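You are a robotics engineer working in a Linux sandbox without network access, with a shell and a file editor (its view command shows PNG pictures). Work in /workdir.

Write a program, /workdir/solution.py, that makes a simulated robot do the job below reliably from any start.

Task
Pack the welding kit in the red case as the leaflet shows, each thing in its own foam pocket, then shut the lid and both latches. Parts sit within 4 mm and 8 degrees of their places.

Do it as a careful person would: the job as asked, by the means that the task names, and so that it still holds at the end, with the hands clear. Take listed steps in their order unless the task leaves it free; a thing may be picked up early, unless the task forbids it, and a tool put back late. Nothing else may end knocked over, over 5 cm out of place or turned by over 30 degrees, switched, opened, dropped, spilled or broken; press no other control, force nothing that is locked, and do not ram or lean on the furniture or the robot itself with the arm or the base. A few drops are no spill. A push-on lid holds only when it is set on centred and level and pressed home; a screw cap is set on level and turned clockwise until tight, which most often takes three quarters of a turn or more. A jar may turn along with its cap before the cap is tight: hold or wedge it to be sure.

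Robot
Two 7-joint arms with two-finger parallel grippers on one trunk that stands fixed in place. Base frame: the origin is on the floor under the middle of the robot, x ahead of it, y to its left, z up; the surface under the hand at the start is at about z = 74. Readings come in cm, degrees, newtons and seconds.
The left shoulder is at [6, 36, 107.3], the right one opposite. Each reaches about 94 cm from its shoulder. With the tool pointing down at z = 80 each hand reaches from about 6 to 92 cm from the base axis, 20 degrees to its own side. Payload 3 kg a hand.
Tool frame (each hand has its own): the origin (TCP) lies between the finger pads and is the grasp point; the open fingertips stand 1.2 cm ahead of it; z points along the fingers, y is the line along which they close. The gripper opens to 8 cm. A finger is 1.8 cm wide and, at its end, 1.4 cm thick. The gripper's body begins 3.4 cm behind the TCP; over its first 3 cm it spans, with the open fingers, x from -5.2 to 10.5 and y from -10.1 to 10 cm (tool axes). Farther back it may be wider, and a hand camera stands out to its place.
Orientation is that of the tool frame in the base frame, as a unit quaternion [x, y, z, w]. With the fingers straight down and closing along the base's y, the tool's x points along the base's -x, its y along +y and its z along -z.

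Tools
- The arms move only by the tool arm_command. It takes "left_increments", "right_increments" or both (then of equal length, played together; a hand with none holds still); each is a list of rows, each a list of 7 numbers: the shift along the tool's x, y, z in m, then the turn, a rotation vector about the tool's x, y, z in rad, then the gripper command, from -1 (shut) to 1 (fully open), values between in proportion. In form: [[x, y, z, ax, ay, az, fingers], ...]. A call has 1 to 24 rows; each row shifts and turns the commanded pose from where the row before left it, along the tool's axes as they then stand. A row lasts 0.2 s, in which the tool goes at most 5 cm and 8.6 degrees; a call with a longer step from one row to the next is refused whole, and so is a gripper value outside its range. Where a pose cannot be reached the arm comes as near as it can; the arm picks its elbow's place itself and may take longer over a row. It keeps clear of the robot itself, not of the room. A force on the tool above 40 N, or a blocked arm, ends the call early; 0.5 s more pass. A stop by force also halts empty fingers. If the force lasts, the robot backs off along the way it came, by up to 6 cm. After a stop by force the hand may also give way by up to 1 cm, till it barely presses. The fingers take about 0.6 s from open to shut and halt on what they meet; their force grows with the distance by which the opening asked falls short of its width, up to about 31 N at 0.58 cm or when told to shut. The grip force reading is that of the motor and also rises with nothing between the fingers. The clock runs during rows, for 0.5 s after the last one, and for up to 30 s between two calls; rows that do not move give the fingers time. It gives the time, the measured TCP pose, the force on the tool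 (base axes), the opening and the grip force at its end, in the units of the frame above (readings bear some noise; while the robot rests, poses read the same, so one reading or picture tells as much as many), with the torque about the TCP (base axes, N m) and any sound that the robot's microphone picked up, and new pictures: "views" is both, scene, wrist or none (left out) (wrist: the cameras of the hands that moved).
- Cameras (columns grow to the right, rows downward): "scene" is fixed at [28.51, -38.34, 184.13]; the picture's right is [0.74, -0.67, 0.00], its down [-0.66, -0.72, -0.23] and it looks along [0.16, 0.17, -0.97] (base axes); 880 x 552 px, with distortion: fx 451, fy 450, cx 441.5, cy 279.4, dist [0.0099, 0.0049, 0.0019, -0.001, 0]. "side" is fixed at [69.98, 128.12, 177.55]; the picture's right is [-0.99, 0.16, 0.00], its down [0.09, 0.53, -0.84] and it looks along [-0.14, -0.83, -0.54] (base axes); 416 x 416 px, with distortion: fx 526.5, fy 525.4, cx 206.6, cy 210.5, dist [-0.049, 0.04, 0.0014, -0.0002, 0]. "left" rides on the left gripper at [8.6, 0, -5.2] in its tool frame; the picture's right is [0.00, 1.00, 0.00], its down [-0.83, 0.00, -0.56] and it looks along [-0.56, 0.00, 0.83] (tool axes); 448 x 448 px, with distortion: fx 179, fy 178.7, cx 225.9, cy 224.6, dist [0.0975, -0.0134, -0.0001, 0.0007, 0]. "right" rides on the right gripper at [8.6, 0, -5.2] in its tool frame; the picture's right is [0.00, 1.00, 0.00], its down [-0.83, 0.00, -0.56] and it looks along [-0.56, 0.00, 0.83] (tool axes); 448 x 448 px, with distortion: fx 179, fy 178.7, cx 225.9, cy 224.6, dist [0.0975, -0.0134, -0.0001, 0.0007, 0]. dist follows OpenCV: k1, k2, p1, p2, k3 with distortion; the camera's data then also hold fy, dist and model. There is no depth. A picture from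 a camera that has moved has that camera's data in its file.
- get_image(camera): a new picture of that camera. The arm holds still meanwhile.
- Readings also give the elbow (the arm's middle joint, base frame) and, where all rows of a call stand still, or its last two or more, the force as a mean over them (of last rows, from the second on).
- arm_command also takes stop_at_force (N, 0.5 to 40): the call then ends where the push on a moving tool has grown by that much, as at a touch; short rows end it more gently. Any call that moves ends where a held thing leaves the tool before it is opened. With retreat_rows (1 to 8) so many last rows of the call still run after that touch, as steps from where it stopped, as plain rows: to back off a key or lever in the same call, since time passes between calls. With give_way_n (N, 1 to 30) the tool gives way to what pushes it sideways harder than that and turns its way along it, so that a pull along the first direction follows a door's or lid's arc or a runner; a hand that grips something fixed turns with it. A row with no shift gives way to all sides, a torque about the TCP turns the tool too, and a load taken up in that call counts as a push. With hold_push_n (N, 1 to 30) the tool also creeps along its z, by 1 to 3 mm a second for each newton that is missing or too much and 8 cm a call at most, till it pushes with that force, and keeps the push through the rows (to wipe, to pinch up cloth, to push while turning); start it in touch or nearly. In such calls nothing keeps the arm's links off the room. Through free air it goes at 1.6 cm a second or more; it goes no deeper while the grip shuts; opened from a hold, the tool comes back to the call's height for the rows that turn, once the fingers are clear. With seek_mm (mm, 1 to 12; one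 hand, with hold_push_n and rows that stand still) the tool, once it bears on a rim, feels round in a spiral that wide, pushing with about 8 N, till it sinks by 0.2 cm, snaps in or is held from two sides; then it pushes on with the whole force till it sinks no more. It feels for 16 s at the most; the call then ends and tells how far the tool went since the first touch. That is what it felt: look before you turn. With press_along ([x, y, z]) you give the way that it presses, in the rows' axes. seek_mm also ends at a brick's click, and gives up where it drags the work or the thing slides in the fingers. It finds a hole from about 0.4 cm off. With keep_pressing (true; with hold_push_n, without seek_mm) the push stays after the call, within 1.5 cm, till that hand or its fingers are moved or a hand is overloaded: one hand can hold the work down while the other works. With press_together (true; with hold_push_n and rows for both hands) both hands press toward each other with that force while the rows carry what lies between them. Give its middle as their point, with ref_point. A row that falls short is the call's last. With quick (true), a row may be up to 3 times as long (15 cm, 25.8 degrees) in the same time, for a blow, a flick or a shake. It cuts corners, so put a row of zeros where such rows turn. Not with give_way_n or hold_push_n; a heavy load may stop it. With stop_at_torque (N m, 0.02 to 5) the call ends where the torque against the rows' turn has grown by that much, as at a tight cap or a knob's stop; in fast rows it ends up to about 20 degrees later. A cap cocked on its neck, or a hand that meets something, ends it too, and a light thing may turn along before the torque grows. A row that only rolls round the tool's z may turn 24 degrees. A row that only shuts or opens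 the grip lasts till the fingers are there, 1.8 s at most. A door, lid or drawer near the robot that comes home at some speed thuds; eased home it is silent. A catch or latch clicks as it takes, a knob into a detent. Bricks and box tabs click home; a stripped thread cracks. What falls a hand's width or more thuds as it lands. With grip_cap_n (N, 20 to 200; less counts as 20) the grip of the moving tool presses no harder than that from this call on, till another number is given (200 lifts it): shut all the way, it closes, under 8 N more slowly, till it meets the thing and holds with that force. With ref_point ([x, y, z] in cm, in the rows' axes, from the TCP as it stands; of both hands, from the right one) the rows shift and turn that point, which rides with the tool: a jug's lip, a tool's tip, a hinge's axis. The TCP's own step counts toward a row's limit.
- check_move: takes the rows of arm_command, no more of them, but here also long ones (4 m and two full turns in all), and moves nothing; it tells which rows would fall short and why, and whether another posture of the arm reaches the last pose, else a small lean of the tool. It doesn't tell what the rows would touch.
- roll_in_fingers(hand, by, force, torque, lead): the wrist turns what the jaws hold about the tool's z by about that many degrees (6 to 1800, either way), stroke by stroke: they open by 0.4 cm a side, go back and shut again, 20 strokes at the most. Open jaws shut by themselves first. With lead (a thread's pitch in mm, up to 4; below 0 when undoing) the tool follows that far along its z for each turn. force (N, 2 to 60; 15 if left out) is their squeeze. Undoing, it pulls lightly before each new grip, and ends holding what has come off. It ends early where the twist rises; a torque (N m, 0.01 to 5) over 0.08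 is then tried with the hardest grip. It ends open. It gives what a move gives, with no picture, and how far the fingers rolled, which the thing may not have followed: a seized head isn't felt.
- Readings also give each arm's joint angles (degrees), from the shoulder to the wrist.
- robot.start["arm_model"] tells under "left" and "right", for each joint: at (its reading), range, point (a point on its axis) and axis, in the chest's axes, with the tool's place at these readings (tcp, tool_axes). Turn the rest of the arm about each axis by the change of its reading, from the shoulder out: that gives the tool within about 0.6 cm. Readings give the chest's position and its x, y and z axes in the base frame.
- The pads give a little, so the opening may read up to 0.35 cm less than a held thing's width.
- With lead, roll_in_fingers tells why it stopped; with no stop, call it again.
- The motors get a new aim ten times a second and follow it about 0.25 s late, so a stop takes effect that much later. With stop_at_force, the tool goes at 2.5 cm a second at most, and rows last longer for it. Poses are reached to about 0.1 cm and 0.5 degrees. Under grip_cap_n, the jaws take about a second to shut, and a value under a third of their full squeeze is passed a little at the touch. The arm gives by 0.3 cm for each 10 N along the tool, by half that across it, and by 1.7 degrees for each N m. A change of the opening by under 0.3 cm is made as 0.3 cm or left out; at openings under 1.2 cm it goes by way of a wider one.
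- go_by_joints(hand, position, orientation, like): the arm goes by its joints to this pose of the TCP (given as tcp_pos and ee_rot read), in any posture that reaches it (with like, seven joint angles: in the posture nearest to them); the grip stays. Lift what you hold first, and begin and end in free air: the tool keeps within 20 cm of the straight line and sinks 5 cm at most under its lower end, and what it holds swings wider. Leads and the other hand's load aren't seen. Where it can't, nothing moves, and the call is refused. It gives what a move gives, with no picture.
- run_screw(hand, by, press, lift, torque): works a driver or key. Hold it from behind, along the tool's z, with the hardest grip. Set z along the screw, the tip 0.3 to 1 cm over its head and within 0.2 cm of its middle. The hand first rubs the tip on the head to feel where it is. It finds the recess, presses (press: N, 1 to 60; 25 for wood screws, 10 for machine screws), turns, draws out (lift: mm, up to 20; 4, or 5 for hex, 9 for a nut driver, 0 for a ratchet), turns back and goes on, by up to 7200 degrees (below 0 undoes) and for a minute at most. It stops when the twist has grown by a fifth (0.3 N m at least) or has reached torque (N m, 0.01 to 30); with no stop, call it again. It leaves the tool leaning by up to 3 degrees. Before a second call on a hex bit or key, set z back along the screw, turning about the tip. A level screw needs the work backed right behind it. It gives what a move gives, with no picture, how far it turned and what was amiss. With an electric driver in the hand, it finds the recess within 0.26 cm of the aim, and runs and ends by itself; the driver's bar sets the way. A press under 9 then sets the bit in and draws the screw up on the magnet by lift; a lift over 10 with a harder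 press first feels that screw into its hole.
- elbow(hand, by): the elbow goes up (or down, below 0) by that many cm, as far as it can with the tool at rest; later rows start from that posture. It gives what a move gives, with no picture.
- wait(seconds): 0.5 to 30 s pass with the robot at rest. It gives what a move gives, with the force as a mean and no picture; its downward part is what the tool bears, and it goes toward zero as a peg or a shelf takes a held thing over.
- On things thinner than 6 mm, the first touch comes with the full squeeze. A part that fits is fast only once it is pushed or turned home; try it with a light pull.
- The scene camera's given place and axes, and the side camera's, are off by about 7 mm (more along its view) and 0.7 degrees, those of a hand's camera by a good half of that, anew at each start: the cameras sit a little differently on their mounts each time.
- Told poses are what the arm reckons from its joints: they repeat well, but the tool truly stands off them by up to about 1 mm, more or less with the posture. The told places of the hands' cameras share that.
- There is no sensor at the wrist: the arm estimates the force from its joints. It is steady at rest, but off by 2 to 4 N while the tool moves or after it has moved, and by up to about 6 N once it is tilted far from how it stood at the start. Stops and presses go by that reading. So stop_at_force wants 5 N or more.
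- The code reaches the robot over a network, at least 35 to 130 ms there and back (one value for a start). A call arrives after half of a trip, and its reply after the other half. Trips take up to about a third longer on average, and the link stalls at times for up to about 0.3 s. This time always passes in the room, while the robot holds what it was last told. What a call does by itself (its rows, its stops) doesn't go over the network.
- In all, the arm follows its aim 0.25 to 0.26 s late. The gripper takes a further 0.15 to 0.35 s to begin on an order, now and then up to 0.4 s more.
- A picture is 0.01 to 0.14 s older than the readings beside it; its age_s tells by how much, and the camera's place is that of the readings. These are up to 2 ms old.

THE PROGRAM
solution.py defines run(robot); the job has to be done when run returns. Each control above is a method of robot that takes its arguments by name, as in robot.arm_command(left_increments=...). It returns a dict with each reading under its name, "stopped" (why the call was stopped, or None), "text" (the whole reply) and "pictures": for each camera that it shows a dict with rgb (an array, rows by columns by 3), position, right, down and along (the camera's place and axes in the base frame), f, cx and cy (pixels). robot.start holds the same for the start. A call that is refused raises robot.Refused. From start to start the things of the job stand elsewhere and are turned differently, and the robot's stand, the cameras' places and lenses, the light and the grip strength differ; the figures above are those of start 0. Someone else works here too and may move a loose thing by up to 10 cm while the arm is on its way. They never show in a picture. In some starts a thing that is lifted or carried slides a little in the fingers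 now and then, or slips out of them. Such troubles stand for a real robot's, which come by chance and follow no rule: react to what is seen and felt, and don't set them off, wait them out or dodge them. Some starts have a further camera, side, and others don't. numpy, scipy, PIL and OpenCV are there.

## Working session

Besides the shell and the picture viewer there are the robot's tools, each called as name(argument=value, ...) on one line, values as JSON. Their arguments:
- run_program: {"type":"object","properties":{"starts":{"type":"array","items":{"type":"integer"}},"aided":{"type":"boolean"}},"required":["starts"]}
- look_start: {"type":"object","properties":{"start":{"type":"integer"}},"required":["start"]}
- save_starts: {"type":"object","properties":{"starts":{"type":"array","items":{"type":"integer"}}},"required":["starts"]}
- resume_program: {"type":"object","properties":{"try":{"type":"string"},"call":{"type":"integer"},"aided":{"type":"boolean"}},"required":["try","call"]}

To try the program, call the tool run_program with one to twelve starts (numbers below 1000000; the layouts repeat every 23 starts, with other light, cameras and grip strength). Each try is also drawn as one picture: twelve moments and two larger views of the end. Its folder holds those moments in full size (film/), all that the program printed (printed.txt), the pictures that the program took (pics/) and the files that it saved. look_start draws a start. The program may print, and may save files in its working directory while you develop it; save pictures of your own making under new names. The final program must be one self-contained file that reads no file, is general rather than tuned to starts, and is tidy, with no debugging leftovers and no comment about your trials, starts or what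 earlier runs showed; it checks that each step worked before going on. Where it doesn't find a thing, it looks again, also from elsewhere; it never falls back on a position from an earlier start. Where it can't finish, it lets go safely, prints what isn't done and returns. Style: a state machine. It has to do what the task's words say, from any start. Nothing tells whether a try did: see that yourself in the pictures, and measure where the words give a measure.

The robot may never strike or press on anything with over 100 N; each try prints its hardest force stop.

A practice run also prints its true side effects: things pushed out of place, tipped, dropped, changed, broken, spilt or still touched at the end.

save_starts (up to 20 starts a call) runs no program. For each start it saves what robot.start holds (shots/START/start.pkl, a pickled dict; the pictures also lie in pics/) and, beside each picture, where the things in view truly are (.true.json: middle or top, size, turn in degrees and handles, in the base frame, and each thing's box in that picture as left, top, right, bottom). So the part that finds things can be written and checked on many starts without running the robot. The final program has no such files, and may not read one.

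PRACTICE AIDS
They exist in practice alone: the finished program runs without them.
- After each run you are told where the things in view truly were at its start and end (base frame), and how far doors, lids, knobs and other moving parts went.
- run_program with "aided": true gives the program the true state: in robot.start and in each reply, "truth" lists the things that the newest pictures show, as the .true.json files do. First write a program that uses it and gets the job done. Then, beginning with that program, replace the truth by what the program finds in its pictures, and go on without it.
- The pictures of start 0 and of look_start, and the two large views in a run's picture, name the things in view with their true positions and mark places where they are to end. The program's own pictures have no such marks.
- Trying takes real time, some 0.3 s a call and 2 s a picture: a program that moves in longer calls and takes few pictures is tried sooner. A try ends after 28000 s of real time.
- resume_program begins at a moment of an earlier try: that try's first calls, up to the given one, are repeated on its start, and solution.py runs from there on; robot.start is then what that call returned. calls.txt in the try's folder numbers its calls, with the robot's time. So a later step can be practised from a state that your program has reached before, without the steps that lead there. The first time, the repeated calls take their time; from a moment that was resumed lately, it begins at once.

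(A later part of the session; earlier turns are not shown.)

```bash
cd /workdir && ls && cat build.sh final.sh && wc src/*
```

```text
build.sh
debug.txt
dev
final.sh
pics
runs
shots
solution.py
src
start0
tmp
#!/bin/bash
cd /workdir && cat src/[a-g]_*.py "$@" > solution.py
#!/bin/bash
cd /workdir && cat src/[a-g]_*.py | grep -v '^ *note(' > solution.py
   261   1355  10694 src/a_geometry.py
   275   1937  14137 src/b_models.py
   308   2077  16881 src/c_vision.py
   237   1362  11910 src/d_arm.py
   247   1661  13643 src/e_scene.py
   599   4222  34794 src/f_plan.py
   570   2692  26389 src/g_job.py
  2497  15306 128448 total
```

```bash
cd /workdir && cat src/g_job.py
```

```text
# ---------------------------------------------------------------------------- the job

class State(Enum):
    FIND_CASE = auto()
    CALIBRATE = auto()
    SURVEY = auto()
    CHOOSE = auto()
    SEARCH = auto()
    TRACE = auto()
    INSPECT = auto()
    PULL = auto()
    PICK = auto()
    SET_DOWN = auto()
    INSERT = auto()
    CHECK = auto()
    PRESS = auto()
    REVIEW = auto()
    SHUT = auto()
    LATCH = auto()
    RECOVER = auto()
    FINISH = auto()


class Job:
    """The state machine. Each state is the method of its name, which gives the next state."""

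    BENCH_POINTS = [(-17, -34), (-2, -33), (14, -33), (29, -35), (-18, -14), (-18, 6),
                    (-17, 27), (-16, 45), (-1, 46), (0, 28), (14, 28), (16, 43), (31, 37)]
    POINTS_BEHIND_LID = [(24, -16), (24, 0), (24, 16)]
    PECKS = [(0, 0, 0), *0.1 * circle(6), *0.2 * circle(8)]
    PATIENCE = {State.CHOOSE: 40, State.SEARCH: 6, State.TRACE: 12, State.RECOVER: 10, State.SHUT: 4, State.LATCH: 7}

    def __init__(self, robot):
        self.robot = robot
        self.arms = [Arm(robot, "right"), Arm(robot, "left")]
        self.scene = self.planner = None
        self.hold = self.plan = None
        self.doubtful = None
        self.lost = None
        self.unlatched = list(LATCHES)
        self.resume = State.FIND_CASE
        self.visits = Counter()
        self.most_packed = 0

    def run(self):
        state = State.FIND_CASE
        while state is not State.FINISH and self.visits[state] < self.PATIENCE.get(state, 30):
            note(self, state)
            self.visits[state] += 1
            try:
                state = getattr(self, state.name.lower())()
            except (Setback, self.robot.Refused) as setback:
                print(f"{state.name}: {setback}")
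                state = State.RECOVER
        self.finish()

    @property
    def pocket(self):
        return self.scene.empty_pockets()[0]

    # Moves and looks that several states share

    def go(self, arm, goal):
        """Takes an arm to a pose by a clear way. The other one is parked unless it holds the lid."""
        other = self.planner.other(arm)
        if not (self.hold and self.hold.arm is other):
            self.park(other)
        for pose, angles in self.planner.route(arm, goal):
            arm.swing(pose, angles)

    def park(self, arm):
        if apart(arm.aim, arm.parking)[0] > 1:
            for pose, angles in self.planner.route(arm, arm.parking):
                arm.swing(pose, angles)

    def free_arms(self):
        return [arm for arm in self.arms if not arm.load and not (self.hold and self.hold.arm is arm)]

    def look_at(self, arms, target, far, **wishes):
        arm, pose = self.planner.viewpoint(arms, target, far, self.hold, **wishes)
        self.go(arm, pose)
        if arm.opening < FULL_OPENING:
            arm.grip(FULL_OPENING)
        return arm.look()

    def scan(self, points, far=21, **wishes):
        """Looks at as many of these points of the bench as can be seen, for the things that are missing."""
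        views = []
        for point in points:
            with suppress(NoWay):
                views.append(self.look_at(self.free_arms(), carry(self.scene.bench, (*point, -FOAM_HEIGHT)), far, **wishes))
        self.scene.detect(views)

    def scan_behind_lid(self, kinds, far=20, oblique=15):
        for hold in filter(None, self.planner.holds(self.hold)):
            if any(self.scene.missing(kind) for kind in kinds):
                self.set_lid(hold)
                self.scan(self.POINTS_BEHIND_LID, far, oblique=oblique)

    def update_case(self, view, solids=()):
        if not self.scene.follow_case(view, solids):
            raise Setback("the foam does not show where it was")

    def take_lid(self, hold):
        """Pinches a latch of the lid by its edges."""
        arm, scene = hold.arm, self.scene
        if scene.lid == LID_OPEN:
            self.update_case(self.look_at([arm], carry(scene.case, (-3, hold.latch / 2, 0)), 18))
        else:
            self.park(arm)
        pinch = hold.pose(scene.case, scene.lid, scene.folds[hold.latch])
        arm.grip(5.5)
        self.go(arm, pinch @ shift(z=-4))
        arm.move(pinch, stop_at_force=10)
        arm.grip(0, 20)
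        self.hold = hold
        self.swing_lid(scene.lid)

    def swing_lid(self, angle):
        hold, scene = self.hold, self.scene
        stages = hold.swing(scene.lid, angle, scene.folds[hold.latch])
        poses = [hold.pose(scene.case, *stage) for stage in stages]
        hold.arm.travel(*poses, step=1.5)
        scene.lid, scene.folds[hold.latch] = stages[nearest(poses, hold.arm.pose)]
        hold.arm.check_arrival()
        if not hold.firm:
            raise Setback("the latch is not between the fingers")

    def leave_lid(self):
        """Lets go of the latch. On the open lid, its flap is then stood up again."""
        hold, scene, self.hold = self.hold, self.scene, None
        hold.arm.grip(5.5)
        hold.arm.move(hold.arm.aim @ shift(z=-5))
        if scene.lid == LID_OPEN:
            hold.arm.grip(0)
            hold.arm.move(*hold.unfolding(scene.case), step=0.7, stop_at_force=12)
            scene.folds[hold.latch] = hold.UPRIGHT

    def set_lid(self, hold):
        """Has the lid held low in the given way, or stand open."""
        if not self.hold and self.scene.lid < LID_OPEN:
            self.take_lid(self.planner.shutting_hold())
        if self.hold and self.hold != hold:
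            self.park(self.planner.other(self.hold.arm))
            self.swing_lid(LID_OPEN - 1)
            self.scene.lid = LID_OPEN
            self.leave_lid()
        if hold and not self.hold:
            self.take_lid(hold)
            self.swing_lid(hold.low)

    def look_round(self, arms, target, stations):
        """Looks at a point from as many of these stations (distance, yaw, obliqueness) as can be taken."""
        views = []
        for far, yaw, oblique in stations:
            with suppress(NoWay, self.robot.Refused):
                views.append(self.look_at(arms, target, far, facing=tool((0, 0, 0), yaw), oblique=oblique))
        return views

    def lose(self, part):
        """Forgets a part that is not as it was thought to be, so that it is traced."""
        self.scene.forget(part)
        self.lost = part
        return State.CHOOSE

    def hover(self):
        self.plan.arm.grip(self.plan.opening)
        self.go(self.plan.arm, self.plan.grasp.way(self.plan.part.pose)[2])

    def near_views(self):
        """More and more views of the chosen part: from above, aslant, or else from where the fingers hover."""
        arm, part, views = self.plan.arm, self.plan.part, []
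        for oblique in (0, 30):
            with suppress(NoWay):
                views.append(self.look_at([arm], carry(part.pose, (*part.kind.grips[0].at[:2], part.kind.height / 2)),
                                          10 + 0.8 * part.kind.radius, facing=part.pose @ self.plan.grasp.before,
                                          oblique=oblique))
                yield views
        if not views:
            self.hover()
            yield [arm.look()]

    def approach(self):
        """Brings the fingers over the chosen part and fits it once more. Tells whether it is still there."""
        arm, part = self.plan.arm, self.plan.part
        self.hover()
        views, part.views = [view for view in part.views if view.arm is arm], ()
        if part.fallen or part.elusive:
            part.elusive = False
            return True
        views.append(arm.look())
        found = self.scene.fit_part(views, part, (4, 2.5, 1.5, 1.5))
        note(self, "hover", found, part.pose, part.kind)
        last = self.scene.fit_part(views[-1:], Part(part.kind, found.pose), (1.5,), part)
        note(self, "last", last, found.pose, part.kind)
        part.elusive = last.count > 15 and last.agreement < 0.35 or apart(found.pose, part.pose)[0] > 0.6
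        if not part.elusive:
            part.pose = found.pose
        return not part.elusive

    def fit_load(self, arm, view, doubt, reaches=(5, 3, 2, 1.5)):
        """Fits the frame of the load in the tool's. The doubt's axes are level, with y across the fingers."""
        axes = spin(z=heading(arm.pose @ spin(z=90)) - 90)
        found = fit([view], arm.load.kind.edges, arm.pose @ arm.load.pose, doubt, reaches, axes=axes)
        note(self, "load", found, arm.pose @ arm.load.pose, arm.load.kind, axes)
        return replace(found, pose=inverse(arm.pose) @ found.pose)

    def has_slid(self, arm, view):
        """Notices whether the load has slid in the fingers, and how it sits now."""
        load = arm.load
        now = self.fit_load(arm, view, (0.01,) * 6, (1.5,))
        if now.agreement < load.agreement - 0.15:
            slid = self.fit_load(arm, view, (0.1, 0.02, 0.4, 0.2, 6, 1), (16, 10, 6, 3, 2, 1.5))
            if slid.agreement > now.agreement + 0.15:
                load.pose, load.agreement = slid.pose, slid.agreement
                return True
        return False

    def sits_well(self, pocket, views, bar=0.7):
        """Whether the views show a packed part down in its pocket, with an agreement over the bar."""
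        seat = self.scene.case @ self.scene.packed[pocket]
        found = self.scene.fit_packed(views, pocket)
        note(self, "check", found, seat, pocket.kind)
        return found.agreement > bar and found.pose[2, 3] - seat[2, 3] < 0.25 and slant(found.pose) < 4

    # The states

    def find_case(self):
        for arm in self.arms:
            arm.move(shift(z=max(0.0, 122 - arm.aim[2, 3])) @ arm.aim, arm.parking, step=4)
        arm = self.arms[0]
        for at in ((40, -18, 120), (48, -28, 122), (36, -5, 118)):
            arm.move(tool(at) @ spin(y=10), step=4)
            view = arm.look()
            scene = Scene(spot_case(view))
            found = scene.fit_case([view], (5, 4, 3, 2, 1.5))
            note(self, "spot", found, scene.case)
            if found.agreement > 0.6:
                self.scene = Scene(level(found.pose, FOAM_TOP))
                self.planner = Planner(self.scene, self.arms)
                arm.make_way(found.pose[1, 3])
                return State.CALIBRATE
        raise Setback("the case is not in sight")

    def calibrate(self):
        """Learns from the foam's pockets how each hand's camera sits on its mount."""
        self.resume = State.CALIBRATE
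        for arm, y in zip(self.arms, (-4, 3)):
            views = []
            for station in ((30, 0, 10), (21, 80, 10), (16, 0, 34), (15, 0, 0), (20, -80, 10), (15, -80, 34)):
                views += self.look_round([arm], carry(self.scene.case, (-3, y, 0)), [station])
                found = self.scene.fit_case(views, (8, 6, 4, 3, 2, 1.5), arm)
                self.scene.case = found.pose
            note(self, "calibrate", found, self.scene.case)
            if len(views) < 4 or found.agreement < 0.7:
                raise Setback(f"the {arm.side} camera's pictures do not agree")
        self.scene.bench = level(self.scene.case, FOAM_TOP)
        return State.SURVEY

    def survey(self):
        self.resume = State.SURVEY
        self.set_lid(None)
        self.scan(self.BENCH_POINTS)
        if self.scene.missing(BOLT):
            self.scan(np.add(self.BENCH_POINTS, (3, -4)), 18)
        self.resume = State.CHOOSE
        self.scan_behind_lid(KIT)
        return State.CHOOSE

    def choose(self):
        """Plans how to get a part for the leaflet's next pocket, if need be by first moving a neighbour away."""
        scene, planner = self.scene, self.planner
        if self.lost:
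            return State.TRACE
        if not scene.empty_pockets():
            return State.REVIEW
        kind = self.pocket.kind
        parts = sorted((part for part in scene.loose if part.kind is kind), key=lambda part: (
            not part.views, not part.staged, scene.behind_lid(part)))
        first = [part for part in scene.loose if part.fallen] + [part for part in parts if not part.fallen]
        plans = itertools.chain((planner.pick(part, self.pocket, self.hold) for part in first),
                                (planner.clear_up(part, self.hold) for part in parts if not scene.missing(kind)))
        self.plan = self.hold and planner.fetch(self.hold) or next(filter(None, plans), None)
        if self.plan:
            self.set_lid(self.plan.hold)
            if not self.plan.part.views:
                return State.INSPECT
            return State.PICK if self.plan.pull is None else State.PULL
        if scene.missing(kind):
            return State.SEARCH
        scene.loose.remove(parts[0])
        self.lost = parts[0]
        raise Setback(f"the {kind.name} cannot be reached")

    def search(self):
        """Looks for the next part behind the lid and all over the bench. If it was seen before, it may have fallen over."""
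        scene, kind, turn = self.scene, self.pocket.kind, self.visits[State.SEARCH]
        seen = [part for part in scene.mistakes if part.kind is kind]
        if turn % 3 == 0:
            scene.mistakes.clear()
        if turn % 2 == 0 and kind in DIES:
            scene.loose = [part for part in scene.loose if part.kind not in DIES or part.staged]
        if self.hold:
            self.scan_behind_lid([kind], 16, 10 * (turn % 4))
        if scene.missing(kind):
            self.set_lid(None)
            self.scan(self.BENCH_POINTS + self.planner.chance.uniform(-4, 4, 2), 18, oblique=10 * (turn % 3))
            self.scan_behind_lid([kind], 16, 10 * (turn % 4))
        if scene.missing(kind) and seen:
            self.lost = replace(seen[-turn % len(seen)], staged=True)
        return State.CHOOSE

    def trace(self):
        """Looks all round the place where a part went missing. It may have been moved, or lie in any way."""
        scene, kind, place = self.scene, self.lost.kind, self.lost.middle * (1, 1, 0) + (0, 0, BENCH_HEIGHT + 3)
        views = self.look_round(self.free_arms(), place, ((22, 0, 0), (17, 0, 34), (17, 90, 30), (17, 180, 30), (17, -90, 30)))
        handled = self.lost.staged or self.lost.fallen
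        if kind is WELDER or not handled:
            scene.detect(views)
        best, best_views = Fit(self.lost.pose), views
        for guess in scene.suspects(views, kind, place) if handled and len(views) > 1 and scene.missing(kind) > 0 else ():
            middle, far = carry(guess.pose, kind.middle), 10 + 0.8 * kind.radius
            near = views[1:] + self.look_round([views[-1].arm], middle, ((far, -40, 10), (far, 50, 30), (far, 170, 30)))
            found = max(scene.find_tumbled(near, kind, middle, 1.5) + [scene.fit_tumbled(near, kind, guess.pose)], key=Fit.merit)
            note(self, "guess", guess, frame(place), kind)
            note(self, "traced", found, frame(place), kind)
            if found.merit() > best.merit():
                best, best_views = found, near
            if best.agreement > 0.5 and best.count > 200:
                break
        if best.agreement > 0.44 and best.count > 100:
            scene.take_in(Part(kind, scene.settle(best_views, kind, best.pose), best_views))
        self.lost = None
        return State.CHOOSE

    def inspect(self):
        """Looks at the chosen part from near by, to see that it is there and is what it seemed."""
        part = self.plan.part
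        if part.fallen:
            return self.lose(part)
        for views in self.near_views():
            kind, found = self.scene.identify(views, part)
            note(self, "inspect", found, part.pose, kind)
            if found.agreement > 0.6:
                break
        if found.agreement < 0.45:
            return self.lose(part)
        same = kind is part.kind and apart(found.pose, part.pose)[0] < 0.3
        part.elusive &= same
        self.scene.confirm(part, kind, found.pose, views)
        return State.PICK if same and self.plan.direct else State.CHOOSE

    def pull(self):
        """Draws a part out of a tight place by pressing on it."""
        arm, part = self.plan.arm, self.plan.part
        if not self.approach():
            return State.INSPECT
        at, lifted, hover = self.plan.grasp.way(part.pose)
        arm.move(hover, lifted, step=0.5, stop_at_force=8)
        arm.move(at, step=0.1)
        arm.travel(shift(*self.plan.pull) @ at, step=0.3, stop_at_force=15)
        part.pose = shift(*(arm.pose - at)[:2, 3]) @ part.pose
        arm.move(*self.plan.grasp.way(part.pose)[1:], step=0.5)
        return State.CHOOSE

    def pick(self):
        arm, part, grasp = self.plan.arm, self.plan.part, self.plan.grasp
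        if not self.approach():
            return State.INSPECT
        at, lifted, hover = grasp.way(part.pose)
        arm.move(hover, lifted, at, step=0.5, stop_at_force=8)
        in_tool = inverse(arm.pose) @ at @ inverse(grasp.after)
        arm.grip(0)
        if not grasp.width - 0.45 < arm.width < grasp.span + 0.25:
            closed = arm.width
            arm.grip(self.plan.opening)
            arm.move(lifted, hover, step=1)
            raise Setback(f"the fingers closed to {closed} cm on the {part.kind.name}")
        self.scene.loose.remove(part)
        arm.load = Load(part.kind, shift(y=-(in_tool @ grasp.after)[1, 3]) @ in_tool, arm.width)
        turn = 0.1 if not part.kind.repeat else 2 if grasp.plain else 8
        found = self.fit_load(arm, arm.look(), (0.02 if grasp.plain else 0.3, 0.1, 0.05, 0.3, 0.1, turn))
        arm.load.pose, arm.load.agreement = found.pose, found.agreement
        arm.move(lifted, hover, step=1)
        return State.INSERT if self.plan.direct else State.SET_DOWN

    def set_down(self):
        """Puts the part on a free spot of the bench, from which it can be packed."""
        arm = self.plan.arm
        load = arm.load
        spot = self.planner.resting_place(arm, load, arm.pose, self.hold)
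        if spot is None and self.hold:
            self.set_lid(None)
            spot = self.planner.resting_place(arm, load, arm.pose)
        if spot is None:
            spot = self.planner.any_place(arm)
        at, lifted, hover = held(load).way(spot)
        self.go(arm, hover)
        if self.has_slid(arm, arm.look()):
            return State.SET_DOWN
        if not arm.travel(lifted, step=0.4, stop_at_force=8):
            arm.travel(shift(z=-0.2) @ at, step=0.05, stop_at_force=5)
        note(self, "set", arm, at)
        part = Part(load.kind, load.kind.settled(spot), staged=True)
        self.scene.loose.append(part)
        arm.release(0.8)
        arm.move(shift(z=0.5) @ arm.aim, hover, step=1)
        return self.lose(part) if part.fallen else State.CHOOSE

    def insert(self):
        """Lowers the part into its pocket. If it meets the foam, it looks again and then feels round."""
        arm, scene, pocket = self.plan.arm, self.scene, self.pocket
        load, depth = arm.load, pocket.kind.depth
        cost, seat = self.planner.insertions(arm, [held(load)], pocket, 0)[0]
        if np.isinf(cost):
            return State.SET_DOWN
        low, high = seat[2, 3], depth + Planner.PLACE_HOVER

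        def over(height, aside=(0, 0, 0)):
            return shift(*aside[:2], height - low) @ scene.case @ pocket.pose @ seat @ inverse(load.pose)

        self.go(arm, over(high))
        for pecks in (self.PECKS[:1], self.PECKS):
            view = arm.look()
            if self.has_slid(arm, view):
                return State.INSERT
            self.update_case(view, moved(arm.pose @ load.pose, load.kind.solids))
            arm.move(over(high), over(depth + 0.4), step=1, stop_at_force=10)
            for aside in pecks:
                arm.move(over(depth + 0.25, aside), step=0.3)
                arm.travel(over(low or -0.2, aside), step=0.08, stop_at_force=6)
                note(self, "down", arm, over(0), bool(arm.reply["stopped"]), round(float(low), 1))
                if arm.pose[2, 3] - over(0)[2, 3] < max(low + 0.12, depth - 0.5):
                    arm.release(Planner.RELEASE)
                    scene.packed[pocket] = pocket.pose @ spin(z=heading(seat))
                    self.doubtful = pocket
                    arm.move(shift(z=high - low) @ arm.aim, step=1)
                    return State.CHECK
                arm.move(over(depth + 0.25, aside), step=0.3)
            arm.move(over(high), step=1)
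        print(f"INSERT: the {pocket.kind.name} does not go in")
        return State.SET_DOWN

    def check(self):
        pocket, arm = self.doubtful, self.plan.arm
        if not (self.sits_well(pocket, [arm.look()]) or self.sits_well(pocket, [self.look_at(
                [arm], carry(self.scene.case @ pocket.pose, (0, 0, 2)), 11 + 0.8 * pocket.kind.radius, oblique=20)])):
            return State.PRESS
        return self.accept()

    def accept(self):
        self.doubtful = None
        if len(self.scene.packed) > self.most_packed:
            self.most_packed = len(self.scene.packed)
            self.visits.clear()
            self.planner.whim = 0.0
        return State.CHOOSE

    def press(self):
        """Presses a doubtful part down, rubs it off the pocket's rim if it stands proud, or else has it packed anew."""
        scene, pocket = self.scene, self.doubtful
        touch = pocket.kind is not WELDER and self.planner.touch(pocket)
        if not touch:
            return self.accept()
        arm, on_top, opening = touch
        arm.grip(opening)
        self.go(arm, shift(z=4) @ on_top)
        arm.travel(shift(z=2) @ on_top, step=0.5, stop_at_force=6)
        for radius in (0.3, 0.5, 0):
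            arm.travel(shift(z=-0.6) @ on_top, step=0.08, stop_at_force=8)
            proud = arm.pose[2, 3] - on_top[2, 3]
            note(self, "proud", round(proud, 2))
            if not radius or not 0.25 < proud < pocket.kind.depth:
                break
            arm.travel(*[shift(x, y, proud - 0.2) @ on_top for x, y, _ in radius * circle(4)[[0, 2, 1, 3]]],
                       step=0.1, stop_at_force=15)
            arm.move(shift(z=0.4) @ arm.pose, shift(z=proud + 0.4) @ on_top, step=0.3)
        arm.move(shift(z=4) @ on_top, step=1)
        if -0.4 < proud < 0.3:
            return self.accept()
        self.lost, self.doubtful = Part(pocket.kind, scene.case @ scene.packed.pop(pocket), staged=True), None
        return State.CHOOSE

    def review(self):
        """Makes sure that everything is still in its pocket."""
        self.set_lid(None)
        views = [self.look_at(self.arms, carry(self.scene.case, (-1, y, 0)), 19, oblique=10) for y in (11, 0, -11)]
        self.update_case(views[1])
        for pocket in POCKETS:
            if not self.sits_well(pocket, views, 0.55) and pocket not in self.visits:
                self.visits[pocket] += 1
                self.doubtful = pocket
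                return State.PRESS
        return State.SHUT

    def shut(self):
        hold, scene = self.planner.shutting_hold(), self.scene
        self.take_lid(hold)
        self.swing_lid(6)
        hold.arm.travel(hold.pose(scene.case, 1.5), step=0.15, stop_at_force=8)
        gap = hold.arm.pose[2, 3] - hold.pose(scene.case, 2)[2, 3]
        note(self, "gap", gap)
        if gap > 1.0:
            raise Setback("the lid does not go all the way down")
        scene.lid = 0
        self.resume = State.LATCH
        self.leave_lid()
        return State.LATCH

    def latch(self):
        """Folds a latch down with the shut fingertips until it clicks."""
        self.unlatched.reverse()
        arm, arc = self.planner.latch_push(self.unlatched[-1])
        arm.grip(0)
        self.go(arm, arc[0])
        arm.sounds = ""
        if not arm.travel(*arc, step=0.4, stop_at_force=20):
            further = 0.2 if "click" in arm.sounds else 0.5 + 0.15 * self.visits[State.LATCH]
            arm.travel(shift(*self.scene.case[:3, 0] * further) @ arc[-1], step=0.1, stop_at_force=10)
        clicked = "click" in arm.sounds
        arm.move(*arc[nearest(arc, arm.aim)::-1], step=1)
        if clicked:
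            self.unlatched.pop()
        return State.LATCH if self.unlatched else State.FINISH

    def recover(self):
        """Takes stock of what the hands hold, backs them off, and looks again at the case and its lid."""
        if not self.planner:
            return self.resume
        scene = self.scene
        self.planner.whim += 1.0
        for arm in self.arms:
            if arm.load and not arm.holds_load:
                self.lost, arm.load = Part(arm.load.kind, arm.pose @ arm.load.pose, staged=True), None
            if not (self.hold and self.hold.arm is arm):
                arm.travel(self.planner.retreat(arm), step=0.5, stop_at_force=10)
        if self.hold and not self.hold.firm:
            self.leave_lid()
        elif self.hold and abs(scene.lid - self.hold.low) > 1:
            self.park(self.planner.other(self.hold.arm))
            self.swing_lid(self.hold.low or 20)
        if any(arm.load for arm in self.arms):
            return State.SET_DOWN
        if not self.hold and self.resume is State.CHOOSE:
            view = self.look_at(self.arms, carry(scene.case, (-2, 0, 0)), 28, oblique=15)
            scene.lid = 0 if scene.shows_lid_shut(view) else LID_OPEN
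            if scene.lid:
                self.update_case(view)
        return State.PRESS if self.doubtful else self.resume

    def finish(self):
        """Lets go of whatever is held, takes the hands away and says what is not done."""
        steps = [lambda: any(arm.load for arm in self.arms) and self.set_down(),
                 lambda: [arm.lay_down() for arm in self.arms if arm.load],
                 lambda: self.hold and self.set_lid(None),
                 lambda: self.hold and self.leave_lid()]
        for step in steps + [lambda arm=arm: self.park(arm) for arm in self.arms if self.planner]:
            try:
                step()
            except (Setback, self.robot.Refused) as setback:
                print(f"FINISH: {setback}")
        undone = [f"pack the {pocket.kind.name}" for pocket in (self.scene.empty_pockets() if self.scene else POCKETS)]
        undone += ["shut the lid"] * (self.resume is not State.LATCH) + ["close a latch"] * len(self.unlatched)
        print("Not done: " + ", ".join(undone) if undone else "The kit is packed, the lid shut and both latches closed.")


def run(robot):
    Job(robot).run()
```

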